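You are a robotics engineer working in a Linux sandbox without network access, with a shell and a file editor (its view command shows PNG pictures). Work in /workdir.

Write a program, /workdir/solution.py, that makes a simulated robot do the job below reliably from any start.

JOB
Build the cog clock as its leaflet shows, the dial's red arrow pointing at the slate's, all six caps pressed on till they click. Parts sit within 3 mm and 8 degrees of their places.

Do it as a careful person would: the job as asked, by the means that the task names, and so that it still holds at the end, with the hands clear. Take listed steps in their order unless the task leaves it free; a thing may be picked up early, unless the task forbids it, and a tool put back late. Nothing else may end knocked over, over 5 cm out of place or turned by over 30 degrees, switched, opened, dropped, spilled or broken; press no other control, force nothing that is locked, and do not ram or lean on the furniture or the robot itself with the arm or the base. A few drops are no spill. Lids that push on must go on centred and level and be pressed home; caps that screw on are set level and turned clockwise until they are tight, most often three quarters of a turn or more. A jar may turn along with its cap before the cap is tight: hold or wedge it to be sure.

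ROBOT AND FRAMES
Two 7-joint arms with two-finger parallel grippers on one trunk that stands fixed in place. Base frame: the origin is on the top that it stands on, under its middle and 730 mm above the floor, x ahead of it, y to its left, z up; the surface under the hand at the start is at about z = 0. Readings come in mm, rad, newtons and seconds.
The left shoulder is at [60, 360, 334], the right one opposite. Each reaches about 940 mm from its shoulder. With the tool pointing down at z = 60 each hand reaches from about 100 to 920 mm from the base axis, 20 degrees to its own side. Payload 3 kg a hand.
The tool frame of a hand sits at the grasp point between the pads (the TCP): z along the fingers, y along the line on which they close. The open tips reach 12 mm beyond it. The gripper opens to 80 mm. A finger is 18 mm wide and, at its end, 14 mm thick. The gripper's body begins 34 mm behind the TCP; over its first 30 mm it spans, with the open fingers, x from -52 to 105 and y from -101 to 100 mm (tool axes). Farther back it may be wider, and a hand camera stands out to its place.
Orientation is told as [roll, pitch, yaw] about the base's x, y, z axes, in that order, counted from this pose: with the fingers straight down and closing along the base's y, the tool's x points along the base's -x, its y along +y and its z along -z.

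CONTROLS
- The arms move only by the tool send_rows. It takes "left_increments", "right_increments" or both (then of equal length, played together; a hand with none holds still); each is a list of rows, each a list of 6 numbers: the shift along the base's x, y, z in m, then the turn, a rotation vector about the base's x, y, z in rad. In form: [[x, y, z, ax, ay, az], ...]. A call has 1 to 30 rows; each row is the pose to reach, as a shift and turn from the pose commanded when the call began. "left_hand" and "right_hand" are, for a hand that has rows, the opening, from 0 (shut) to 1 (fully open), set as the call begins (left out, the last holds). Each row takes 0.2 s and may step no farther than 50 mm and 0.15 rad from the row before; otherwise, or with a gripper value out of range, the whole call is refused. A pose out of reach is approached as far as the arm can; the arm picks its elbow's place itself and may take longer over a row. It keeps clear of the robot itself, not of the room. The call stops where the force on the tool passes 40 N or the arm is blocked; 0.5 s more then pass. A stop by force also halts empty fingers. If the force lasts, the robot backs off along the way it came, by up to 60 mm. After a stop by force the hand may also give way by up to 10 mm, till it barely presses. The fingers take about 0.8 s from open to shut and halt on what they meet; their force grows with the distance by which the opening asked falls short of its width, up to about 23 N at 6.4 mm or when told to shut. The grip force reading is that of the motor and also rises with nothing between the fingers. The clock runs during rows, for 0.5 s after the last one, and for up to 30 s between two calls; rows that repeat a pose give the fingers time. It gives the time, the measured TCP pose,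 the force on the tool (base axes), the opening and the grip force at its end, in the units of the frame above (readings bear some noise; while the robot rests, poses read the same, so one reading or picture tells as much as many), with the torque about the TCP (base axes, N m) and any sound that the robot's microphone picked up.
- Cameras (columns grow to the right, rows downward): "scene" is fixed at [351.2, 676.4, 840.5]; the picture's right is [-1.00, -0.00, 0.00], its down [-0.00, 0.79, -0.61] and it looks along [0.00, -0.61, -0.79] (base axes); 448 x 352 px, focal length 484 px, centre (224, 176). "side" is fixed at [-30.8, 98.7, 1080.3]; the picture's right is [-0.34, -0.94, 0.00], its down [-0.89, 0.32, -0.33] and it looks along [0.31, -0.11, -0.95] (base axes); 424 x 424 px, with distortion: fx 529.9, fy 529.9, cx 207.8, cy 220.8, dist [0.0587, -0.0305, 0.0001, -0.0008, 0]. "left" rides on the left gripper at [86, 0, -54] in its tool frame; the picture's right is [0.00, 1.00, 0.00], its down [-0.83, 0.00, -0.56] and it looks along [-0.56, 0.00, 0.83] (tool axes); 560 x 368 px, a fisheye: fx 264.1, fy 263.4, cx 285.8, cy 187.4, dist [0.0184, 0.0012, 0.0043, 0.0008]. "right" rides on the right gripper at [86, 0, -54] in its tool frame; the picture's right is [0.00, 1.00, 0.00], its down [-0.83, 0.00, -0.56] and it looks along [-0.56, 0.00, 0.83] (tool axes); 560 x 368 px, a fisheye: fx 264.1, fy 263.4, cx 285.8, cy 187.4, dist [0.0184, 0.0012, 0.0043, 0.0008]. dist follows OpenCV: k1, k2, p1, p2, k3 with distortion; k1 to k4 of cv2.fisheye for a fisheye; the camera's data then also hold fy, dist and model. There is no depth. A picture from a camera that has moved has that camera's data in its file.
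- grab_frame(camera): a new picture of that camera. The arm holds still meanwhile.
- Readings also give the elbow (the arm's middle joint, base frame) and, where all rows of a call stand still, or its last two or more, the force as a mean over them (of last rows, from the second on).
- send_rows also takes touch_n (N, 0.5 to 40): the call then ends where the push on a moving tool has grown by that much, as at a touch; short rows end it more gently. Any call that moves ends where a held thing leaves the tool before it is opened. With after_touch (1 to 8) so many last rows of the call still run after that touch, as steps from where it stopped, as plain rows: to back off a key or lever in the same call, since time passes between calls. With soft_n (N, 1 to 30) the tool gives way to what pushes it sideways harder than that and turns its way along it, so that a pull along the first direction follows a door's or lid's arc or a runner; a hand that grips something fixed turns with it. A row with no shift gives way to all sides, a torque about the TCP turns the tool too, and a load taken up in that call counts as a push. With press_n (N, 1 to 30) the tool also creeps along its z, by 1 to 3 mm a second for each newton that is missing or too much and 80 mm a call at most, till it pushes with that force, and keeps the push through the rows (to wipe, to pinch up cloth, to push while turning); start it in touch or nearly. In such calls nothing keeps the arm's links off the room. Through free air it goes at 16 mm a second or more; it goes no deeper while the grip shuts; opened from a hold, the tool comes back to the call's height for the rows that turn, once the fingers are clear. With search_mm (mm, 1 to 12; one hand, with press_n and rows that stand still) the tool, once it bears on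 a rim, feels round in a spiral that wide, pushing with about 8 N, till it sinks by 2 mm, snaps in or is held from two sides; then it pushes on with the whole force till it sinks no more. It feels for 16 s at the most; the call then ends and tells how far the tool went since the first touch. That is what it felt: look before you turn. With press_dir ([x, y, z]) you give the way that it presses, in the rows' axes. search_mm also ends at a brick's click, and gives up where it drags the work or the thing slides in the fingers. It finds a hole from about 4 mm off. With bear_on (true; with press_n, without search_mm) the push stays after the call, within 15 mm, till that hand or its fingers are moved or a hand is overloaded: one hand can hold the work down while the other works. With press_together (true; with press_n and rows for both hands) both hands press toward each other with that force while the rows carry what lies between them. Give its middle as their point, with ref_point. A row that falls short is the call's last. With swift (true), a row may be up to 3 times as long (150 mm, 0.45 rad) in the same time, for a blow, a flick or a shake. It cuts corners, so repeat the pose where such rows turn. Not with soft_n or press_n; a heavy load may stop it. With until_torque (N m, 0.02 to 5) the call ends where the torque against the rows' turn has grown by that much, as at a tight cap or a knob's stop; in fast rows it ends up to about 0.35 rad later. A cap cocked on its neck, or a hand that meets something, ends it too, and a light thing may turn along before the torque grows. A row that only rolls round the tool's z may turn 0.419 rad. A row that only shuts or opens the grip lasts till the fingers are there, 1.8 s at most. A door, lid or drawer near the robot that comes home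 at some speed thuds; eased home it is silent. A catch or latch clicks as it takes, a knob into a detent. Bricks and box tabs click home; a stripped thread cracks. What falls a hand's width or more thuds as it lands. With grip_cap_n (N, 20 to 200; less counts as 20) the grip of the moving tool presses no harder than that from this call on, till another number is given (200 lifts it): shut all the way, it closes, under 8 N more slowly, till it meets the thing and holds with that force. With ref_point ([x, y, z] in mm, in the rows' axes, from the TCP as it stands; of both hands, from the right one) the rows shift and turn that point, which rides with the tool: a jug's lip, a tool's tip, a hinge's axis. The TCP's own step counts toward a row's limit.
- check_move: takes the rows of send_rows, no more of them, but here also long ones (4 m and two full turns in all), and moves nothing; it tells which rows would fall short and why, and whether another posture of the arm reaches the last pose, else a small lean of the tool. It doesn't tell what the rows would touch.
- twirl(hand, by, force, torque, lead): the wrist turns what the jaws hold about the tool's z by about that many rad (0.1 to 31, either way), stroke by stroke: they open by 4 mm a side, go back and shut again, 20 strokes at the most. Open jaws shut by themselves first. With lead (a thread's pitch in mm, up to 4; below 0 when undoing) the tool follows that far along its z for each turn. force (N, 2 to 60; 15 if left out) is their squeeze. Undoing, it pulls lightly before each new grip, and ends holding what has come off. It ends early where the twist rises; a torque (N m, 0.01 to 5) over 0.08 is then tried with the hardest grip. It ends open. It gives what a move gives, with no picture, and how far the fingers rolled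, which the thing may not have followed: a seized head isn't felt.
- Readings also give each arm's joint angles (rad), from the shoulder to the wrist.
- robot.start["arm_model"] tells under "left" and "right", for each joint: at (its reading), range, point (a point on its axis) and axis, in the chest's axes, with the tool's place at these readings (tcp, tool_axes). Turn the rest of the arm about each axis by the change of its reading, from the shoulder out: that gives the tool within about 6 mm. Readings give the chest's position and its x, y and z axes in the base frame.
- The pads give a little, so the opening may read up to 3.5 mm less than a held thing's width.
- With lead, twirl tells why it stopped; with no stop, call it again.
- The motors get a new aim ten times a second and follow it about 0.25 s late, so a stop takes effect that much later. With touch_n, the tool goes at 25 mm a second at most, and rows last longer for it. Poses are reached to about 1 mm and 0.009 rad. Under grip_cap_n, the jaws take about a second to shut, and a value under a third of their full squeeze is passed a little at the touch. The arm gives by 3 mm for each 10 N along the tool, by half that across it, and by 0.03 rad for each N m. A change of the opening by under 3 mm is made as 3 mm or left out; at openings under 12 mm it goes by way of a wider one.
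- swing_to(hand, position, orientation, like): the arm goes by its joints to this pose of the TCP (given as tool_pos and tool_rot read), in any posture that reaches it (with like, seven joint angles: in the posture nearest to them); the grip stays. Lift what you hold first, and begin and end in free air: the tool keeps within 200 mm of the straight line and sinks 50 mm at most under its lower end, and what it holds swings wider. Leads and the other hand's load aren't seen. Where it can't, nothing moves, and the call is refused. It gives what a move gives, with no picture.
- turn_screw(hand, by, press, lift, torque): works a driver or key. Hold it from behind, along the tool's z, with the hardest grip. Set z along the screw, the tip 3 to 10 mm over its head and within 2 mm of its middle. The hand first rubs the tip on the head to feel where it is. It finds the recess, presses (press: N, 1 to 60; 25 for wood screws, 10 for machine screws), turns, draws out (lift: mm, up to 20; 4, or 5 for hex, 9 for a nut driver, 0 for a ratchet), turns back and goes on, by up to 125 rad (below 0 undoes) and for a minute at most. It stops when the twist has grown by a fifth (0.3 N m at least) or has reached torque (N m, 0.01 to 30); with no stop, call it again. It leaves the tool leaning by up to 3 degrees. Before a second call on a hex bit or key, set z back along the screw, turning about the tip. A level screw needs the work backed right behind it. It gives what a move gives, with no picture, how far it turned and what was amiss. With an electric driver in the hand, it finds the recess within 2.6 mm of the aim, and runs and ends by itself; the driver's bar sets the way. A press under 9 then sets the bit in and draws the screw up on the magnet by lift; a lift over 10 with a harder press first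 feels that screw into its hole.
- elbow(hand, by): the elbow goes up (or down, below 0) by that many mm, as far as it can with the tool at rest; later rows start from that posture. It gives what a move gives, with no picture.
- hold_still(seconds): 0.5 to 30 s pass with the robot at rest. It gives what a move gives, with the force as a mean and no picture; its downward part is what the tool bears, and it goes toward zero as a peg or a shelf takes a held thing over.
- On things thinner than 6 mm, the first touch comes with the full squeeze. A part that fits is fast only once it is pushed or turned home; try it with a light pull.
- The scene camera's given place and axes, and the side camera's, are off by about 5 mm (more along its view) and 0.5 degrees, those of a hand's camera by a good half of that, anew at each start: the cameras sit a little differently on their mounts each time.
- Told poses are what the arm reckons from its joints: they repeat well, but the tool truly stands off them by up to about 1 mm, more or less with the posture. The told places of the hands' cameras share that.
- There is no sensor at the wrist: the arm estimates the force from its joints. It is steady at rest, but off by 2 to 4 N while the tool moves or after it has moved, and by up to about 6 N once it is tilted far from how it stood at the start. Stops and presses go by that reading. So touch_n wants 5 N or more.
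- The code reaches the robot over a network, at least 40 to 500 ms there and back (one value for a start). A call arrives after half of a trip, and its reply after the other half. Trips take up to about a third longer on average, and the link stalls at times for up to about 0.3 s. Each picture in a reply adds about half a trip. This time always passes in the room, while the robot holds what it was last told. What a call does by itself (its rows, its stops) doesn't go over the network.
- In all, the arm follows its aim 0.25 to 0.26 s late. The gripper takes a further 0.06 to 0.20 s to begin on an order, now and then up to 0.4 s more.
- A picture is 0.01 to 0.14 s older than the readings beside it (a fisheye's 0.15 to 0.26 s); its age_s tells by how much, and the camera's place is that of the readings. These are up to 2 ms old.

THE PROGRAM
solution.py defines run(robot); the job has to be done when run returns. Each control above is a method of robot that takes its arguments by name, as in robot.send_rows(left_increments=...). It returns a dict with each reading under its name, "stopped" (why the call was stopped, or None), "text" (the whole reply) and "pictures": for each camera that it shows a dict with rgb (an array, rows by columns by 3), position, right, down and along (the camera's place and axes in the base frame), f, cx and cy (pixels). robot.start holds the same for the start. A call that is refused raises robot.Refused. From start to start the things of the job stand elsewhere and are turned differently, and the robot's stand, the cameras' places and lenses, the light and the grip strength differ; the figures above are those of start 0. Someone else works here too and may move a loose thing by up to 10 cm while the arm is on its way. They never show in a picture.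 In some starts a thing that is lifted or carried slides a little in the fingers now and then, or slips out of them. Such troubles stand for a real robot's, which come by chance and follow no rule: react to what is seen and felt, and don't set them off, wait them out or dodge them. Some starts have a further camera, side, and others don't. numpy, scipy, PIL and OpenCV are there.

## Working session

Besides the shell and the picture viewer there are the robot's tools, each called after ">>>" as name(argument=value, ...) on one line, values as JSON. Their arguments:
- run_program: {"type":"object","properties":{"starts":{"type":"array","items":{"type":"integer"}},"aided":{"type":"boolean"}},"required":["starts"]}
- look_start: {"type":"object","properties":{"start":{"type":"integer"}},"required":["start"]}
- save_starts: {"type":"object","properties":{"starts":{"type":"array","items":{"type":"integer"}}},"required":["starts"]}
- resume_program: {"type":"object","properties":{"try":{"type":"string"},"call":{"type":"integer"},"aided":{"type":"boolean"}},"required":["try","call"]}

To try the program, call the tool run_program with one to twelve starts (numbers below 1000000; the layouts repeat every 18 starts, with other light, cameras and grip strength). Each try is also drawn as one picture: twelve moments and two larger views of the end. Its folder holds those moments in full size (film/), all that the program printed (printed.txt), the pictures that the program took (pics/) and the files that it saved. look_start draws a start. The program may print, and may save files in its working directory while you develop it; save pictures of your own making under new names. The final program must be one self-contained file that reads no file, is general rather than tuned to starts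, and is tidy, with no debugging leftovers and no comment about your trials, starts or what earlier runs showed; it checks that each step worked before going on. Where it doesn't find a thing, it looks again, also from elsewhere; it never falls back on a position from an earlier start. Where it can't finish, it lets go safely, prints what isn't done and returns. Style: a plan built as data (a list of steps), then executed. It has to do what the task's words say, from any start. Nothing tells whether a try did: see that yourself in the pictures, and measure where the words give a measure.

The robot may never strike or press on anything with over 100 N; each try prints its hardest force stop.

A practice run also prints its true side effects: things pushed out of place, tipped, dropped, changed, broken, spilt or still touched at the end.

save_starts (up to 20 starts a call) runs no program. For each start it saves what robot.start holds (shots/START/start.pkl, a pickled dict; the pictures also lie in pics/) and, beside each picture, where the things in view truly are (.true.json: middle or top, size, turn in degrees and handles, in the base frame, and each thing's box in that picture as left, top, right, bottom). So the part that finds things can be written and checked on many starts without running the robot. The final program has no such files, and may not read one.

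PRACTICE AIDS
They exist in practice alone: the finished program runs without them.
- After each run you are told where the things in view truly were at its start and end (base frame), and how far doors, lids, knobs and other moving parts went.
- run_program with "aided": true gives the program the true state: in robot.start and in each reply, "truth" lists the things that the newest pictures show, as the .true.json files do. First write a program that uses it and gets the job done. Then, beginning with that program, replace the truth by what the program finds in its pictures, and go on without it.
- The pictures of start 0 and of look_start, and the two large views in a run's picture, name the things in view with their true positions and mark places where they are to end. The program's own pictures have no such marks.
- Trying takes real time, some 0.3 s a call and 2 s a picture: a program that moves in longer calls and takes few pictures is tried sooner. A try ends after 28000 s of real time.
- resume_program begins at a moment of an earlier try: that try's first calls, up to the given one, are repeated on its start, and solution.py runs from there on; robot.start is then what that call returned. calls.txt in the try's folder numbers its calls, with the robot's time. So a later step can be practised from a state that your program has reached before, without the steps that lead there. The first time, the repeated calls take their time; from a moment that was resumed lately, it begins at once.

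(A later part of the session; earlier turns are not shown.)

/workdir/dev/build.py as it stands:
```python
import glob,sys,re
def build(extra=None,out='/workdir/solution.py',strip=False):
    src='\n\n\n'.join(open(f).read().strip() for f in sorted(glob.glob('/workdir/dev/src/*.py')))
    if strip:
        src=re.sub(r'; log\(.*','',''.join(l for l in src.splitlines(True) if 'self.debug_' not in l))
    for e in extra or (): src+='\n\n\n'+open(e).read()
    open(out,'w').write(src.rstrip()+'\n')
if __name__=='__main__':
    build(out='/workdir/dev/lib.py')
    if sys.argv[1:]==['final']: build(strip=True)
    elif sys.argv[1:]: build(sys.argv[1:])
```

```bash
cd /workdir && cat dev/src/50_scene.py dev/src/65_grasps.py
```

```text
# ---------------------------------------------------------------- finding things

LEAFLET_LEAN, LEAFLET_TOP = 63.0, 270.0
POST = [(solid, Pose()) for solid in [Shape().prism(circle(52, 12), 0, 60).solids[0],
                                      Solid.box([-130, -34, 60], [78, 34, 145]), Solid.box([-28, -28, 60], [28, 28, 600])]]
PEDESTALS = [(Shape().prism(outline, 0, top).solids[0], Pose([60, y, 0])) for y in (360, -360) for outline, top in [
    (circle(70, 12), 420), ([(-160, -62), (5, -94), (25, -60), (25, 60), (5, 94), (-160, 62)], 22),
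    ([(-150, -58), (0, -70), (0, 70), (-150, 58)], 120)]]
ROBOT_BLOCKERS = POST + PEDESTALS


class Grid:
    """A level raster of cells about a pose."""

    def __init__(self, frame, low, high, cell):
        self.frame, self.cell = frame, cell
        self.xs, self.ys = (np.arange(a, b, cell) for a, b in zip(low, high))
        self.points = frame @ np.dstack([*np.meshgrid(self.xs, self.ys, indexing="ij"), np.zeros((len(self.xs), len(self.ys)))])

    def at_height(self, z):
        return self.points * [1, 1, 0] + np.multiply.outer(z, Z)

    def near(self, point, radius):
        return np.linalg.norm((self.points - point)[..., :2], axis=-1) < radius


def rectified(view, points):
    """The tint and light that a view shows at points, and a weight that grows with its sharpness there."""
    pixels, offset = view.project(points), view.pose.pos - points
    sharpness = np.maximum(2e4 * offset[..., 2] / np.linalg.norm(offset, axis=-1) ** 3, 0)
    seen = (sample(np.float32(view.unhidden()), pixels) > 0.99) & view.in_frame(pixels)
    return sample(np.float32(np.dstack([view.tint, view.light])), pixels), seen * sharpness ** 4


def blend(layers):
    """The weighted mean of layers of values; 0 where none has weight."""
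    total = sum(weight for _, weight in layers)[..., None] + 1e-20
    return sum(np.atleast_3d(values) * weight[..., None] for values, weight in layers) / total


def standing_out(colours, usable, step):
    """How each cell differs from those around it. Edges that run along the raster, as the board's do, don't count."""
    known, contrasts = np.where(usable[..., None], colours, np.float32(np.nan)), []
    for axis in (0, 1):
        row = np.sort(np.stack([np.roll(known, k * step, axis) for k in range(-5, 6)], axis=-1))
        middle = np.maximum(np.isfinite(row).sum(axis=-1, keepdims=True) - 1, 0) // 2
        change = np.nan_to_num(known - np.take_along_axis(row, middle, -1)[..., 0])
        contrasts.append(np.dstack([change[..., :2] / 0.085, change[..., 2] / np.where(change[..., 2] > 0, 0.25, 0.7)]))
    first = np.linalg.norm(contrasts[0], axis=2) < np.linalg.norm(contrasts[1], axis=2)
    return np.clip(np.where(first[..., None], *contrasts), -3, 3)


def rim_match(kind, tint, usable, cell):
    """For each cell of a raster: how well the rim of a wheel or dial around it shows, with none of its colour beyond."""
    size = int(55 / cell)
    r = cell * np.hypot(*np.ogrid[-size:size + 1, -size:size + 1]) - kind.reach
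    ring, halo = np.abs(r + 5) < 2, np.abs(r - 5) < 2
    kernel = np.float32(ring / ring.sum() - 0.8 * halo / halo.sum())
    return np.max([cv2.filter2D(np.float32(usable * colour.likeness(tint)), -1, kernel) for colour in kind.faces], axis=0)


def arrow_redness(slate, views):
    """How red the views show the reddest spot about where the arrow of a slate at this pose would be."""
    points = Grid(slate, (-14, 58), (15, 80), 1.0).points
    return cv2.blur(np.float32(blend([rectified(view, points) for view in views])[..., 0]), (5, 5)).max()


def largest(mask):
    _, labels, stats, _ = cv2.connectedComponentsWithStats(np.uint8(mask))
    return labels == 1 + stats[1:, cv2.CC_STAT_AREA].argmax() if len(stats) > 1 else mask


def rectangle_distance(pose, half, points):
    """How far points lie outside a level rectangle; below 0 inside it."""
    beyond = np.abs((pose.inv @ points)[..., :2]) - half
    return np.linalg.norm(np.maximum(beyond, 0), axis=-1) + np.minimum(beyond.max(axis=-1), 0)


@dataclass(eq=False)
class Spot:
    """Something that has not been seen from close by: the kinds that it may be, the room it takes, and how far off it may lie."""
    kinds: list
    middle: np.ndarray
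    hull: np.ndarray
    weight: float
    spread: int = 10


@dataclass(eq=False)
class Part:
    """A part whose kind and pose are known."""
    kind: Kind
    pose: Pose
    weight = 1.0

    @property
    def kinds(self):
        return [self.kind]

    @property
    def middle(self):
        return self.pose @ self.kind.core

    @property
    def hull(self):
        return self.pose @ self.kind.hull

    @property
    def overturned(self):
        """Whether it is a wheel or dial that stands on its hub."""
        return self.kind in DISCS and self.pose.tilt > 90

    def carried(self, by):
        return Part(self.kind, by @ self.pose)

    def head_up(self):
        """A spacer is alike at both ends, so the upper one counts as its head."""
        flipped = self.kind.family == "spacer" and self.pose.tilt > 90
        return Part(self.kind, self.pose.turned(turn(self.pose.rot[:, 0], 180), self.middle)) if flipped else self


class Scene:
    """What is known of the board, the slate, the surroundings and the parts."""

    def __init__(self, views):
        self.loose, self.seated, self.slate, self.stale = [], [], None, False
        self.find_board(views)
        self.find_surroundings(views)

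    @property
    def built(self):
        return [part.carried(self.slate) for part in self.seated]

    def unseated(self, kinds):
        return [kind for kind in kinds if sum(part.kind is kind for part in self.seated) < kind.count]

    def find_board(self, views):
        grid = Grid(Pose(), (-100, -800), (800, 800), 2.5)
        layers = [rectified(view, grid.at_height(BOARD_TOP)) for view in views]
        share = blend([(np.linalg.norm(colours[..., :2], axis=2) < 0.09, weight) for colours, weight in layers])
        mask = largest(cv2.morphologyEx(np.uint8(share[..., 0] > 0.5), cv2.MORPH_OPEN, np.ones((7, 7))))
        if mask.sum() * grid.cell ** 2 < 5e4:
            raise Trouble("the board is not in sight")
        centre, size, degrees = cv2.minAreaRect(np.float32(grid.points[mask][:, :2]))
        self.board, self.board_half = Pose([*centre, BOARD_TOP], turn(Z, wrap(degrees, 90))), np.sort(size) / 2
        for axis, sign in [(0, -1), (0, 1), (1, -1), (1, 1)] * 2:
            self.fit_board_side(views, axis, sign)
        beside = (self.board_distance(grid.points) > 15) & (self.board_distance(grid.points) < 70)
        self.table_tint = np.median(blend(layers)[beside & (sum(weight for _, weight in layers) > 0)][:, :2], axis=0)

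    def fit_board_side(self, views, axis, sign):
        out, side = sign * np.eye(3)[axis], Shape(6.0)
        middle, along = out * self.board_half[axis], np.eye(3)[1 - axis] * self.board_half[1 - axis]
        side.edge(middle - along, middle + along, Z, out, Shape.SMOOTH)
        ways = freedom([10 * self.board.rot @ out], [2 * Z][axis:])
        moved = self.board.inv @ Fit(side, self.board, views, ways, ROBOT_BLOCKERS).refine(6, 4, 3).pose
        outward = (moved @ middle - middle) @ out
        self.board = self.board @ Pose(out * outward / 2, turn(Z, moved.yaw / 2))
        self.board_half[axis] += outward / 2

    def find_surroundings(self, views):
        """Measures how far the table reaches to each side, and where the leaflet stands behind the board."""
        grid = Grid(self.board, (-520, -760), (420, 760), 3.0)
        table = np.zeros(grid.points.shape[:2], bool)
        for view in views:
            green = (np.linalg.norm(view.tint - self.table_tint, axis=2) < 0.08) & view.unhidden()
            pixels = view.project(grid.at_height(0))
            table |= (sample(np.float32(green), pixels) > 0.9) & view.in_frame(pixels)
        table = cv2.morphologyEx(np.uint8(table), cv2.MORPH_OPEN, np.ones((3, 3))) > 0
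        across = grid.ys[table[np.abs(grid.xs) < self.board_half[0]].mean(axis=0) > 0.3]
        along = grid.xs[table[:, np.abs(grid.ys) < self.board_half[1]].mean(axis=1) > 0.15]
        self.table_low, self.table_high = np.array([along.min(), across.min()]), np.array([along.max(), across.max()])
        behind = grid.xs - self.board_half[0]
        hidden = table[(behind > 75) & (behind < 120)].mean(axis=0) < 0.2
        covered = largest(hidden[None] & (np.abs(grid.ys) < self.board_half[1] + 60))[0]
        feet = (table[:, covered] * np.where(behind < 75, grid.xs, 0)[:, None]).max(axis=0) + grid.cell
        slope, foot = siegelslopes(np.maximum(feet, self.board_half[0]), grid.ys[covered])
        self.leaflet = self.board @ Pose([foot, 0, -BOARD_TOP], turn(Z, -np.degrees(np.arctan(slope))))
        self.leaflet_span = grid.ys[covered].min(), grid.ys[covered].max()

    def board_distance(self, points):
        return rectangle_distance(self.board, self.board_half, points)

    def ground(self, points, margin=0.0):
        """The height of the table, the board, the slate or a seated wheel under points."""
        height = np.where(self.board_distance(points) < margin, BOARD_TOP, 0.0)
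        if self.slate is not None:
            height[rectangle_distance(self.slate, SLATE_HALF, points) < margin] = SLATE_TOP
        for kind, foot in [(part.kind, self.slate @ part.pose.pos) for part in self.seated if part.kind in DISCS]:
            over = np.linalg.norm((points - foot)[..., :2], axis=-1) < kind.reach + margin
            height[over] = np.maximum(height[over], foot[2] + DISC)
        return height

    def expect(self, part, spread=10):
        """Notes that a part should have come to rest under the place where it was last."""
        drop = Z * (self.ground(part.middle[None])[0] - part.hull[:, 2].min())
        self.loose.append(Spot([part.kind], part.middle + drop, part.hull + drop, 2.0, spread))

    def suspect(self, tips):
        """Notes, as spots of no weight, that something unseen may lie under each of the finger tips."""
        self.loose += [Spot(SMALL, tip - 6 * Z, tip - np.outer((0, 6), Z), 0.0, 14) for tip in tips]

    def blockers(self):
        """What may hide the edges of a part."""
        found = [(Solid.box([*-self.board_half + 1, -BOARD_TOP], [*self.board_half - 1, -1]), self.board), *ROBOT_BLOCKERS]
        if self.slate is not None:
            found.append((Solid.box([*-SLATE_HALF + 3, -12], [*SLATE_HALF - 3, -1]), self.slate))
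        return found + [(solid, part.pose) for part in self.built for solid in part.kind.shape.solids]

    def find_slate(self, views):
        """Finds the slate anywhere on the board. Tells whether it was found."""
        grid = Grid(self.board, -self.board_half - 160, self.board_half + 160, 3.0)
        layers = [rectified(view, grid.at_height(SLATE_TOP)) for view in views]
        bluish = [(np.where((colours[..., 1] > 0.05) & (colours[..., 0] < -0.1), 1, -1), weight) for colours, weight in layers]
        image = np.float32(blend(bluish)[..., 0])
        patch, tries = Grid(Pose(), (-150, -150), (151, 151), grid.cell), []
        for degrees in range(0, 180, 3):
            distance = rectangle_distance(Pose(rot=turn(Z, degrees)), SLATE_HALF, patch.points)
            score = cv2.filter2D(image, -1, np.float32(-np.sign(distance) * (distance > -25) * (distance < 12)))
            tries.append((score.max(), degrees, grid.at_height(SLATE_TOP).reshape(-1, 3)[score.argmax()]))
        _, degrees, centre = max(tries, key=lambda t: t[0])
        poses = [Pose(centre, self.board.rot @ turn(Z, degrees + half)) for half in (0, 180)]
        merits = [arrow_redness(pose, views) + (self.slate is not None and pose.near(self.slate, 300, 90)) for pose in poses]
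        fit = Fit(SLATE, poses[np.argmax(merits)], views, FLAT, play=1).refine(8, 6, 4, 3, 3).judge()
        if fit.share > 0.28:
            self.slate = fit.pose
        return fit.share > 0.28

    def open_ground(self, points):
        """Which points lie on the table or the board, clear of the slate, the leaflet and the robot."""
        local, paper = (self.board.inv @ points)[..., :2], self.leaflet.inv @ points
        clear = np.all((local > self.table_low + 8) & (local < self.table_high - 8), axis=-1)
        beside = np.maximum(self.leaflet_span[0] - paper[..., 1], paper[..., 1] - self.leaflet_span[1])
        clear &= (paper[..., 0] < -3) | (beside > 10 + paper[..., 0])
        clear &= rectangle_distance(self.slate, SLATE_HALF, points) > 3
        for solid, pose in ROBOT_BLOCKERS:
            clear &= solid.distance(pose.inv @ points) > 2
        return clear

    def spots(self, views, grid):
        """Places in the grid where something lies, each with the kinds of part that it may be."""
        points = grid.at_height(self.ground(grid.points) + 5)
        free, found = self.open_ground(points), []
        layers = [rectified(view, points) for view in views]
        tint = blend(layers)[..., :2]
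        for kind in sorted(self.unseated(DISCS), key=lambda kind: -rim_match(kind, tint, free, grid.cell).max()):
            match = rim_match(kind, tint, free, grid.cell)
            centre = points.reshape(-1, 3)[match.argmax()]
            if match.max() > 0.3:
                found.append(Spot([kind], centre, kind.hull + centre - 5 * Z, 1.0))
                free &= ~grid.near(centre, kind.reach + 8)
        step = round(8 / grid.cell)
        contrast = blend([(standing_out(colours, free & (weight > 0), step), weight) for colours, weight in layers])
        strength = np.linalg.norm(contrast, axis=2) * free
        count, labels = cv2.connectedComponents(np.uint8(strength > 0.8))
        for label in range(1, count):
            blob = labels == label
            if blob.sum() * grid.cell ** 2 > 40 and strength[blob].max() > 1.1:
                core = blob & (strength >= np.median(strength[blob]))
                ruled_out = BLACK if contrast[core][:, 2].mean() > -0.3 else PEARL
                likeness = [kind.colour.likeness(tint[core]).mean() * (kind.colour is not ruled_out) for kind in SMALL]
                if max(likeness) > 0.15:
                    kinds, cells = [kind for kind, like in zip(SMALL, likeness) if like > 0.7 * max(likeness)], points[blob]
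                    hull = np.vstack([cells[::2] + Z * (z - 5) for z in np.arange(max(kind.height for kind in kinds), 0, -8)])
                    weight = max(likeness) * min(1, len(cells) * grid.cell ** 2 / 150)
                    found.append(Spot(kinds, points[core].mean(axis=0), hull, weight))
        return found


# ---------------------------------------------------------------- ways to hold a part

OFFSETS = (0, -13, 13, -26, 26)
LEANS = (-34, -30, -22, -12, 0, 15, 30, 40, 46, 50, 53, 56)
PITCH_RANGE = (-33, 52)
TOPPLING, FLATTEST = 68, 78
UNSTEADY = 1000


@cache
def hub_places(kind, pitch, sideways):
    """Places between the pads for the middle of the hub, at this pitch of the tool to its axis, as (cost, place)."""
    line = np.linspace(-kind.core, kind.core, 41) @ tool_rot(0, pitch)
    places = []
    for x, z in product((-8, -6, -3, 0, 3, 6, 8) if sideways else (0,), np.arange(-3.5, 23, 1.5 if sideways else 1)):
        points = line + [x, 0, z]
        covered = (np.abs(points[:, 0]) < 8.5) & (np.abs(points[:, 2] - 3) < 9)
        length = covered.mean() * kind.height
        if length > 3.5:
            cost = 2 * max(0, 7 - length) + 0.5 * abs(x) + 0.2 * np.linalg.norm(line[covered].mean(axis=0))
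            places.append((cost, np.array([x, 0, z])))
    return sorted(places, key=lambda entry: entry[0])


def approaches(part, pitches, aligned, spacing=15):
    """Spins about the part's axis, and pitches to it, for fingers that close across the hub about level.

    The given pitches count from the part's axis if aligned, else from the vertical.
    """
    down = part.pose.rot.T @ -Z
    for spin in bearing(down) + np.arange(0, 360, spacing):
        x, y, z = turn(Z, -spin) @ down
        if abs(y) < 0.52:
            yield from ((spin, round(pitch + (not aligned) * np.degrees(np.arctan2(-x, -z))), pitch) for pitch in pitches)


def holds(room, part, spin, pitch, sideways):
    """Tool poses with the hub between the pads that are clear of the ground and of the part's brim, as (cost, pose)."""
    kind, rot = part.kind, part.pose.rot @ tool_rot(spin, pitch)
    places = hub_places(kind, pitch, sideways)
    poses = [looking(part.middle, rot, place) for _, place in places]
    fingers = np.array(finger_boxes(2 * kind.hub) + finger_boxes(OPENING))
    for (cost, _), pose, floor in zip(places, poses, room.floor_gaps(poses, hand_points(OPENING))):
        if floor > 1 and boxes_gaps(fingers, (pose.inv @ part.pose) @ kind.brim).min(initial=9) > 1.2:
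            yield cost + max(0, 2.4 - floor), pose


def steady_holds(room, part, spacing):
    """For each turn of the tool: the holds from which the part can be put down steadily, as nearly upright as may be."""
    for spin, pitch, lean in approaches(part, LEANS, False, spacing):
        choices = [(cost + 0.05 * abs(lean) + set_downs(part.carried(pose.inv))[0][0], pose)
                   for cost, pose in holds(room, part, spin, pitch, sideways=True)]
        yield [choice for choice in choices if choice[0] < UNSTEADY]


def pinches(room, part, spacing):
    """For each turn of the tool: poses from which the fingers shut on a small part anyhow, swinging it round as they may."""
    places = list(product((0, -3, 3, -6, 6), [0], (6, 8.5, 11)))
    for yaw, lean in product(range(0, 360, spacing), LEANS):
        poses = [looking(part.middle, tool_rot(yaw, lean), place) for place in places]
        cost = 0.05 * abs(lean) + 0.3 * abs(wrap(angle(poses[0].rot[:, 1], part.pose.axis), 90))
        floors = room.floor_gaps(poses, hand_points(OPENING))
        yield [(cost + 2 * abs(x) + 0.5 * z, pose) for (x, _, z), pose, floor in zip(places, poses, floors) if floor > 1]


def rim_holds(room, part, spacing):
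    """For each turn of the tool: holds across the rim of an overturned wheel, best leaning far enough to right it."""
    for yaw, (cost, lean) in product(range(0, 360, spacing), [(0, -34), (5, -30), (100, 0)]):
        poses = [looking(part.pose @ (DISC / 2 * Z), tool_rot(yaw, lean), (0, 0, z)) for z in np.arange(3, 10)]
        floors = room.floor_gaps(poses, hand_points(80))
        yield [(cost + i, pose) for i, (pose, floor) in enumerate(zip(poses, floors)) if floor > 1]


def topples(pose, part):
    """Whether a finger at this pose, sweeping the part along, would meet it so high that it falls over."""
    return np.ptp(part.hull[:, 2]) > 18 and (pose @ hand_points(0))[:, 2].min() > part.hull[:, 2].min() + 9


def strokes(room, part):
    """Level strokes with the side of the shut fingers that push a small part to where it has more room, as (cost, start, end)."""
    for yaw, side, length in product(range(0, 360, 15), (1, -1), (20, 60)):
        ahead = side * tool_rot(yaw)[:, 1]
        gain = room.space_at(part.middle + length * ahead) - room.space_at(part.middle)
        if gain > 3 and room.can_slide(part, length * ahead):
            behind = part.middle + ahead * (np.min((part.hull - part.middle) @ ahead) - 16)
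            for lean in (-30, -15, 0, 25, 45):
                start = looking(behind, tool_rot(yaw, lean), (-9 * np.sin(np.radians(2 * lean)), 0, 12))
                ends = [start, start.shifted((length + 2) * ahead)]
                start, end = (pose.shifted(Z * (0.8 - room.floor_gaps(ends, hand_points(0)).min())) for pose in ends)
                overlap = part.hull[:, 2].max() - (start @ hand_points(0))[:, 2].min()
                if overlap > 1.8:
                    yield 0.1 * length + 0.05 * abs(lean) + max(0, 8 - overlap) - 2 * gain, start, end


def opening_for(part, pose):
    """How wide the fingers have to be to come down around a rim, or a hub that may lie askew or off their middle."""
    if part.overturned:
        return round(min(2 * part.kind.reach + 11, 80))
    held = part.carried(pose.inv)
    askew = abs(held.pose.axis[1])
    width = 2 * part.kind.hub * np.sqrt(max(0, 1 - askew ** 2)) + part.kind.height * askew + 2 * abs(held.middle[1])
    return round(np.clip(width + 11, OPENING, 80))


def way_in(pose, back=30):
    return [pose.shifted(-distance * pose.axis) for distance in np.linspace(back, 0, 4)]


def grounded(load, pitch):
    """The tool at this pitch, with its load's middle over the origin, as low as it goes on level ground."""
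    tool = looking(np.zeros(3), tool_rot(0, pitch), load.middle)
    return tool.shifted(Z * max(-(tool @ load.hull)[:, 2].min(), 1.5 - (tool @ hand_points(OPENING))[:, 2].min()))


def set_downs(load):
    """Ways to put a load down on level ground at the origin, as (cost, tool pose), the best first: upright, if it can be.

    An overturned wheel is stood on its rim, leaning so that it topples onto its foot.
    """
    kind, ways = load.kind, []
    pitch = np.degrees(np.arctan2(load.pose.axis[0], -load.pose.axis[2]))
    if kind in DISCS and 100 < pitch < 155:
        ways.append((0, grounded(load, min(pitch - TOPPLING, FLATTEST))))
    tipping = np.degrees(np.arctan2(kind.hub, kind.height / 2))
    for rest, cost in (0, 0), (90, 60), (-90, 60), (180, 0 if kind.family == "spacer" else 120):
        lying, wanted = abs(rest) == 90, wrap(pitch + rest)
        lean, tool = abs(wanted - np.clip(wanted, *PITCH_RANGE)), grounded(load, np.clip(wanted, *PITCH_RANGE))
        fall = (tool @ load.middle)[2] - (kind.hub if lying else kind.height / 2)
        steady = lean < 0.65 * (90 - tipping if lying else tipping) and fall < 5
        ways.append((cost + 0.4 * lean + 3 * fall + UNSTEADY * (not steady), tool))
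    return sorted(ways, key=lambda way: way[0])
```

```bash
cd /workdir && python dev/build.py dev/dbg.py && wc -l solution.py && tail -40 solution.py | head -60
```

```text
2244 solution.py
    def true(s,kind,mid):
        T=[t for t in s.spy.truth if kind.name in t['name']]
        t=min(T,key=lambda t:np.linalg.norm(mid-t['centre']),default=None)
        return t if t and np.linalg.norm(mid-t['centre'])<25 else None
    def err(s,kind,pose):
        m=pose@((kind.hull.min(0)+kind.hull.max(0))/2); t=s.true(kind,m)
        return f"e{r1(m-t['centre'])} tilt {pose.tilt:.0f}/{t['tilt']} ey {wrap(pose.yaw-t['yaw'],kind.period) if kind.period else 0:.1f}" if t else f"tilt {pose.tilt:.0f}"
    def examine(s,spot,kinds):
        t=time.process_time(); p=super().examine(spot,kinds)
        log(' examine',s.spy.n,f'p{s.spy.pic}',r1(spot.middle),spot.spread,'->',p and (p.kind.name,r1(p.middle),s.err(p.kind,p.pose)),f'{time.process_time()-t:.0f}s')
        s.rec('examine',s.busy,kinds=[k.name for k in kinds],middle=spot.middle,spread=spot.spread,found=p and (p.kind.name,P(p.pose))); return p
    def take_stock(s):
        super().take_stock(); log(' stock',s.spy.n,len(s.scene.loose),'slate',r1(s.scene.slate.pos),round(s.scene.slate.yaw,1))
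    def take(s,part,options):
        t=time.process_time(); options=list(options); s.spy.touched.add(part.kind.name); s.tk=''
        arm=super().take(part,options)
        log(' take',s.spy.n,part.kind.name,len(options),arm and (arm.side,arm.opening,'hub',r1(arm.load.middle),'tilt',round(180-arm.pose.tilt),'yaw',round(bearing(-arm.pose.rot[:,0])),'j',r1(arm.posture[1:4])),s.tk,f'{time.process_time()-t:.0f}s'); return arm
    def debug_take(s,arm,part,fit):
        s.tk=f'p{s.spy.pic} sh{fit.share:.2f} d{r1((fit.pose.pos-part.pose.pos)@arm.pose.rot)[:2]}'; s.rec('take',arm,part=(part.kind.name,P(part.pose)))
        if fit.share<0.3: log('  pre-grasp',s.tk)
    def push(s,part):
        t=time.process_time(); r=super().push(part); log(' push',s.spy.n,part.kind.name,r1(part.middle),r and (s.busy.side,r1(s.pushed_from[-1].pos),'tilt',round(180-s.busy.pose.tilt),'to',r1(s.scene.loose[-1].middle)),f'{time.process_time()-t:.0f}s'); return r
    def put_aside(s,arm):
        load=arm.load; super().put_aside(arm); log(' aside',s.spy.n,r1(s.scene.loose[-1].middle),'tilt',round(load.carried(arm.pose).pose.tilt))
    def debug_load(s,arm,view,firm,slid,fit):
        s.rec('load',arm); k=arm.load.kind; was=view.tool@arm.load.pose
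        d=lambda f:f"sh{f.share:.2f} net{f.net:.0f} d{r1((f.pose@k.core-was@k.core)@view.tool.rot)} r{r1(np.degrees(rotvec(f.pose.rot@was.rot.T))@view.tool.rot)[1:]}"
        log('  load',s.spy.n,f'p{s.spy.pic}','firm',d(firm),s.err(k,fit.pose),'| SLID '+d(slid) if fit is slid else f'| {slid.net-firm.net:.0f}')
    def debug_slate(s,view,fit):
        log('  slate',f"sh{fit.share:.2f} d{r1(fit.pose.pos-s.scene.slate.pos)} yaw {fit.pose.yaw:.1f} tilt {fit.pose.tilt:.1f}")
    def debug_brink(s,arm,end,nudge): s.br=(nudge,r1(((arm.pose.pos-end.pos)*(X+Y))@end.rot)[:2])
    def debug_entry(s,arm,end,brink,ok):
        log('  entry',s.spy.n,ok,'nudge,brink',*s.br,'at',r1(((arm.pose.pos-end.pos)*(X+Y))@end.rot)[:2],'depth',r1(brink-arm.pose.pos[2]),arm.side); s.rec('push',arm,ok=ok,end=P(end),at=P(arm.pose))
    def seat(s,arm,step):
        r=super().seat(arm,step); log('  seated',s.spy.n,r1(r),arm.sounds); return r
    def rec(s,what,arm,**k):
        REC.append(dict(what=what,pic=s.spy.pic,side=arm.side,opening=arm.opening,mount=arm.mount.pos,tint=arm.board_tint,slate=P(s.scene.slate),board=(P(s.scene.board),s.scene.board_half),cams={a.side:(a.mount and a.mount.pos,a.board_tint) for a in s.arms},seated=[(p.kind.name,P(p.pose)) for p in s.scene.seated],load=arm.load and (arm.load.kind.name,P(arm.load.pose)),step=(s.step.part,s.step.pin,s.step.yaw),truth=s.spy.truth,**k)); pickle.dump(REC,open('rec.pkl','wb'))
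    def debug_confirm(s,kind,view,seen,fit):
        s.rec('confirm',s.busy)
        log('  confirm',s.spy.n,f'p{s.spy.pic}',f"sh{fit.share:.2f} d{r1(fit.pose.pos-seen.pos)} dyaw {wrap(fit.pose.yaw-seen.yaw):.1f}",s.err(kind,fit.pose))
```

>>> run_program(starts=[623,489])

```text
start 623: the program ran to its end; ended at 1310 s after 960 calls; force stops 0; side effects: none; picture: runs/050_start623/film.png
truly, at the start (base frame, mm): slate plaque middle [365.0, 0.0, 52.0], turned -90.0 degrees; big brass wheel middle [445.0, 283.0, 18.0], turned 20.0 degrees; copper wheel middle [411.0, 187.0, 18.0], turned 106.0 degrees; short spacer middle [193.0, 174.0, 17.0], turned 23.0 degrees; big steel wheel middle [463.0, -350.0, 18.0], turned 78.0 degrees; teal wheel middle [462.0, -227.0, 18.0], turned -34.0 degrees; short spacer middle [228.0, 403.0, 5.0], turned 171.0 degrees; small brass wheel middle [492.0, 64.0, 18.0], turned -74.0 degrees; middle spacer middle [204.0, 283.0, 22.0], turned 118.0 degrees; tall spacer middle [215.0, 219.0, 27.0], turned 173.0 degrees; clock dial middle [335.0, -292.0, 18.0], turned -90.0 degrees; hour hand middle [203.0, -316.0, 17.0], turned -130.0 degrees; minute hand middle [205.0, -53.0, 17.0], turned -67.0 degrees; pearl cap middle [220.0, 125.0, 18.0], turned 61.0 degrees; pearl cap middle [181.0, -173.0, 6.0], turned 175.0 degrees; pearl cap middle [263.0, 193.0, 18.0], turned 103.0 degrees
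truly, at the end (base frame, mm): slate plaque middle [366.0, -1.0, 52.0], turned -90.0 degrees; big brass wheel middle [396.0, 63.0, 30.0], turned 29.0 degrees; copper wheel middle [342.0, 75.0, 40.0], turned 54.0 degrees; short spacer middle [342.0, 75.0, 29.0], turned 7.0 degrees; big steel wheel middle [332.0, -63.0, 30.0], turned 126.0 degrees; teal wheel middle [383.0, -79.0, 40.0], turned -89.0 degrees; short spacer middle [383.0, -79.0, 29.0], turned 139.0 degrees; small brass wheel middle [418.0, -51.0, 50.0], turned -90.0 degrees; middle spacer middle [418.0, -51.0, 34.0], turned 118.0 degrees; tall spacer middle [366.0, -1.0, 39.0], turned 171.0 degrees; clock dial middle [366.0, -1.0, 60.0], turned -89.0 degrees; hour hand middle [372.0, 9.0, 71.0], turned -32.0 degrees; minute hand middle [375.0, -16.0, 80.0], turned -150.0 degrees; pearl cap middle [332.0, -63.0, 42.0], turned 46.0 degrees; pearl cap middle [366.0, -1.0, 91.0], turned 175.0 degrees; pearl cap middle [342.0, 75.0, 52.0], turned 89.0 degrees
The clock is built.

start 489: the program ran to its end; ended at 1376 s after 1039 calls; force stops 0; side effects: none; picture: runs/050_start489/film.png
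truly, at the start (base frame, mm): slate plaque middle [365.0, 0.0, 52.0], turned -90.0 degrees; big brass wheel middle [515.0, 280.0, 18.0], turned 162.0 degrees; copper wheel middle [362.0, 295.0, 18.0], turned -66.0 degrees; short spacer middle [218.0, 334.0, 17.0], turned 16.0 degrees; big steel wheel middle [511.0, -363.0, 18.0], turned -135.0 degrees; teal wheel middle [385.0, -180.0, 18.0], turned 108.0 degrees; short spacer middle [131.0, 146.0, 5.0], turned 149.0 degrees; small brass wheel middle [389.0, 175.0, 18.0], turned 67.0 degrees; middle spacer middle [305.0, 397.0, 10.0], turned 113.0 degrees; tall spacer middle [177.0, 349.0, 15.0], turned -161.0 degrees; clock dial middle [327.0, -335.0, 18.0], turned -95.0 degrees; hour hand middle [230.0, -52.0, 17.0], turned 40.0 degrees; minute hand middle [110.0, -151.0, 5.0], turned -53.0 degrees; pearl cap middle [237.0, 165.0, 18.0], turned -90.0 degrees; pearl cap middle [209.0, -200.0, 18.0], turned 5.0 degrees; pearl cap middle [253.0, 202.0, 18.0], turned 15.0 degrees
truly, at the end (base frame, mm): slate plaque middle [364.0, -3.0, 52.0], turned -90.0 degrees; big brass wheel middle [395.0, 60.0, 30.0], turned -151.0 degrees; copper wheel middle [341.0, 72.0, 40.0], turned -90.0 degrees; short spacer middle [381.0, -82.0, 29.0], turned -59.0 degrees; big steel wheel middle [330.0, -66.0, 30.0], turned -161.0 degrees; teal wheel middle [381.0, -81.0, 40.0], turned 0.0 degrees; short spacer middle [340.0, 73.0, 29.0], turned -105.0 degrees; small brass wheel middle [416.0, -54.0, 50.0], turned 29.0 degrees; middle spacer middle [416.0, -54.0, 34.0], turned 117.0 degrees; tall spacer middle [364.0, -4.0, 39.0], turned -167.0 degrees; clock dial middle [364.0, -4.0, 60.0], turned -90.0 degrees; hour hand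 middle [370.0, 5.0, 71.0], turned -33.0 degrees; minute hand middle [372.0, -18.0, 80.0], turned -150.0 degrees; pearl cap middle [394.0, 61.0, 42.0], turned -62.0 degrees; pearl cap middle [330.0, -65.0, 42.0], turned 8.0 degrees; pearl cap middle [340.0, 73.0, 52.0], turned 0.0 degrees
tall spacer: the tall spacer does not show where it was
The clock is built.
```

```bash
cd /workdir && python dev/brief.py 050 | cut -c1-200 | head -150
```

```text
== 050Traceback (most recent call last):
  File "/workdir/dev/brief.py", line 5, in <module>
    for l in open(f'/workdir/runs/{d}/log.txt'):
             ~~~~^^^^^^^^^^^^^^^^^^^^^^^^^^^^^^
FileNotFoundError: [Errno 2] No such file or directory: '/workdir/runs/050/log.txt'
```

View /workdir/runs/050_start623/film.png

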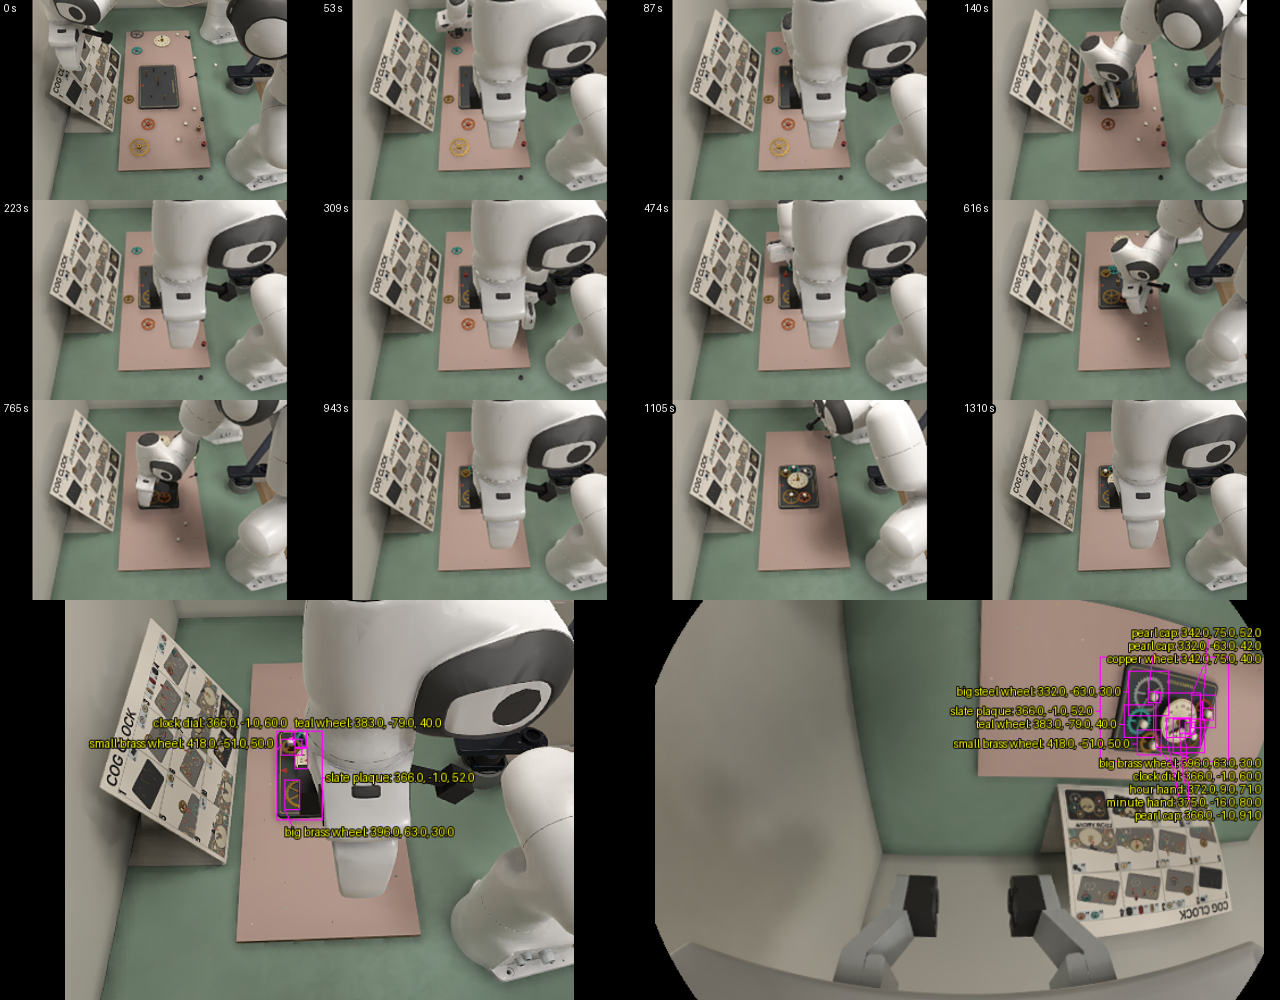

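```bash
cd /workdir && cat dev/brief.py; grep -c . runs/050_start*/log.txt; grep -n "TROUBLE\|stock\|push\|aside" runs/050_start*/log.txt | cut -c1-200; cat dev/dbg.py | head -70
```

```text
import sys,re
# brief.py run [from-call]: the log without the routine lines
for d in sys.argv[1].split(','):
    lo=int(sys.argv[2]) if len(sys.argv)>2 else 0; n=0; checks=0; print('==',d)
    for l in open(f'/workdir/runs/{d}/log.txt'):
        m=re.match(r'\s*(?:# |STEP |[a-z]+ |MOVED )(\d+)',l); n=int(m.group(1)) if m else n
        if n<lo: continue
        w=l.split()
        if w[0]=='#' and w[2]=='check': checks+=1; continue
        if w[0]=='slate' and float(w[1][2:])>0.4: continue
        if w[0]=='load' and 'SLID' not in l and float(w[4][2:])>0.3: continue
        if w[0]=='entry' and w[2]=='True': continue
        if w[0]=='#' and 'touch' in l.split(' w ')[-1] : continue
        if w[0]=='#' and 'snap' in l: continue
        if w[0]=='seated' and abs(float(w[2]))<1.5: continue
        if w[0]=='confirm' and float(w[3][2:])>0.3: continue
        if not lo:
            if w[0]=='examine' and 'None' not in l and 'tilt 0' in l: continue
            if w[0]=='take' and 'None' not in l and w[-1]<'4s' and len(w[-1])<3 and not checks: continue
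            if w[0]=='STEP': print(f"[{w[1]} {' '.join(w[2:-4])}]",end=' '); continue
        print((f'({checks} checks)' if checks else '')+re.sub(r"[',]",'',l.rstrip())[:170]); checks=0
runs/050_start489/log.txt:212
runs/050_start623/log.txt:190
runs/050_start489/log.txt:2: stock 36 18 slate [364.2, -1.7, 24.0] -90.1
runs/050_start489/log.txt:24: aside 155 [387.9, 448.7, 15.1] tilt 1
runs/050_start489/log.txt:27:  TROUBLE the tall spacer does not show where it was
runs/050_start489/log.txt:29: stock 247 17 slate [363.8, -1.8, 24.0] -90.0
runs/050_start623/log.txt:2: stock 36 19 slate [365.0, -0.7, 24.0] -90.0
runs/050_start623/log.txt:179: aside 900 [387.4, -190.2, 18.0] tilt 0
import time,pickle
LOG=open('log.txt','w')
def log(*a): print(*a,file=LOG,flush=True)
REC=[]
P=lambda p:(p.pos,p.rot)
def r1(v): return np.round(v,1).tolist()
class Spy:
    def __init__(s,robot): s.r=robot; s.start=robot.start; s.Refused=robot.Refused; s.truth=[]; s.n=0; s.pic=0; s.seen={}; s.touched=set(); s.t=0
    def watch(s):
        for t in s.truth:
            k=t['name']
            if 'cap' in k or 'short' in k or any(n in k for n in s.touched): continue
            if k in s.seen and np.linalg.norm(np.subtract(t['centre'],s.seen[k]))>6: log('  MOVED',s.n,k,s.seen[k],t['centre'],'hand passed at',r1(min((boxes_gaps(hand_boxes(o),(p.inv@s.seen[k])[None])[0] for p,o in TRAIL),default=0)))
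            s.seen[k]=t['centre']
    def __getattr__(s,name):
        def call(**k):
            try: o=getattr(s.r,name)(**k)
            except s.Refused as e: s.n+=1; log('  #',s.n,name,'REFUSED',str(e)[:200]); raise
            s.n+=1; s.t=o.get('time',s.t)
            if name=='grab_frame': s.truth=o.get('truth') or []; s.pic+=1; s.watch()
            side='left' if 'left_increments' in k or k.get('hand')=='left' else 'right'
            opts={a:b for a,b in k.items() if 'increments' not in a and a not in('position','orientation','like','press_dir')}
            if name=='check_move':
                if 'fall short' in o['text']: log('  #',s.n,'check',o['text'][o['text'].index('(row'):][:90].replace('\n',' '))
            elif name!='grab_frame' and (o.get('stopped') or 'heard' in o['text']):
                log('  #',s.n,name,opts,r1(o[side+'_tool_pos']),'F',r1(o[side+'_contact_force']),'w',o[side+'_gripper_width'],(o.get('stopped') or '').split('; the commanded')[0].replace('the force on the tool changed by as much as was asked','touch').split(': ',1)[-1][:150],[l for l in o['text'].split('\n') if 'heard' in l] or '')
            if name=='swing_to' and np.abs(np.subtract(o[side+'_joint angles'],k['like'])).max()>0.35: log('  #',s.n,'swing off',r1(o[side+'_joint angles']),r1(k['like']))
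            return o
        return call
_note=Arm.note
TRAIL=[]
def note(arm,reply):
    try: _note(arm,reply)
    finally:
        B=arm.linkage.balls(arm.posture[None])[0]; g=(solids_gap(POST,B)-Linkage.RADII); h=solids_gap(POST,arm.pose@hand_points(27)).min()
        q,sl=arm.linkage.solve([arm.pose]); d=np.linalg.norm(arm.linkage.balls(q)[0][:2].mean(0)-B[:2].mean(0))
        if d>140 and reply.get('time',0)>7 and abs(d-getattr(arm,'dev',0))>25: log('  ELBOW',arm.side,round(d),r1(arm.pose.pos),r1(arm.posture))
        if d<=140 or abs(d-getattr(arm,'dev',0))>25: arm.dev=d
        if min(g.min(),h)<4: log('  NEAR POST',arm.side,r1(g),r1(h),r1(arm.posture))
Arm.note=note
_send=Arm.send
MOVES=[]
def send(arm,poses,**k):
    TRAIL.extend((p,round(arm.opening)) for p in in_steps(arm.aim,poses,10,5)); del TRAIL[:-600]; q,a=arm.posture,arm.aim
    try: return _send(arm,poses,**k)
    finally:
        if not all(a.near(p,30,10) for p in poses): MOVES.append((arm.robot.n,arm.side,q,[P(p) for p in [a,*poses]],arm.posture,P(arm.pose))); pickle.dump(MOVES,open('moves.pkl','wb'))
Arm.send=send
Plain=Builder
class Builder(Plain):
    def __init__(s,robot): s.spy=Spy(robot); super().__init__(s.spy)
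    def carry_out(s,step):
        log('STEP',s.spy.n,step.part,step.pin,f't {s.spy.t:.0f} cpu {time.process_time():.0f}'); s.step=step
        try: super().carry_out(step)
        except Stuck as e: log('FAILED',e); raise
    def retire(s):
        super().retire(); log('END',s.spy.n,f'p{s.spy.pic} t {s.spy.t:.0f} cpu {time.process_time():.0f}')
    def true(s,kind,mid):
        T=[t for t in s.spy.truth if kind.name in t['name']]
        t=min(T,key=lambda t:np.linalg.norm(mid-t['centre']),default=None)
        return t if t and np.linalg.norm(mid-t['centre'])<25 else None
    def err(s,kind,pose):
        m=pose@((kind.hull.min(0)+kind.hull.max(0))/2); t=s.true(kind,m)
        return f"e{r1(m-t['centre'])} tilt {pose.tilt:.0f}/{t['tilt']} ey {wrap(pose.yaw-t['yaw'],kind.period) if kind.period else 0:.1f}" if t else f"tilt {pose.tilt:.0f}"
    def examine(s,spot,kinds):
        t=time.process_time(); p=super().examine(spot,kinds)
        log(' examine',s.spy.n,f'p{s.spy.pic}',r1(spot.middle),spot.spread,'->',p and (p.kind.name,r1(p.middle),s.err(p.kind,p.pose)),f'{time.process_time()-t:.0f}s')
        s.rec('examine',s.busy,kinds=[k.name for k in kinds],middle=spot.middle,spread=spot.spread,found=p and (p.kind.name,P(p.pose))); return p
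    def take_stock(s):
        super().take_stock(); log(' stock',s.spy.n,len(s.scene.loose),'slate',r1(s.scene.slate.pos),round(s.scene.slate.yaw,1))
```

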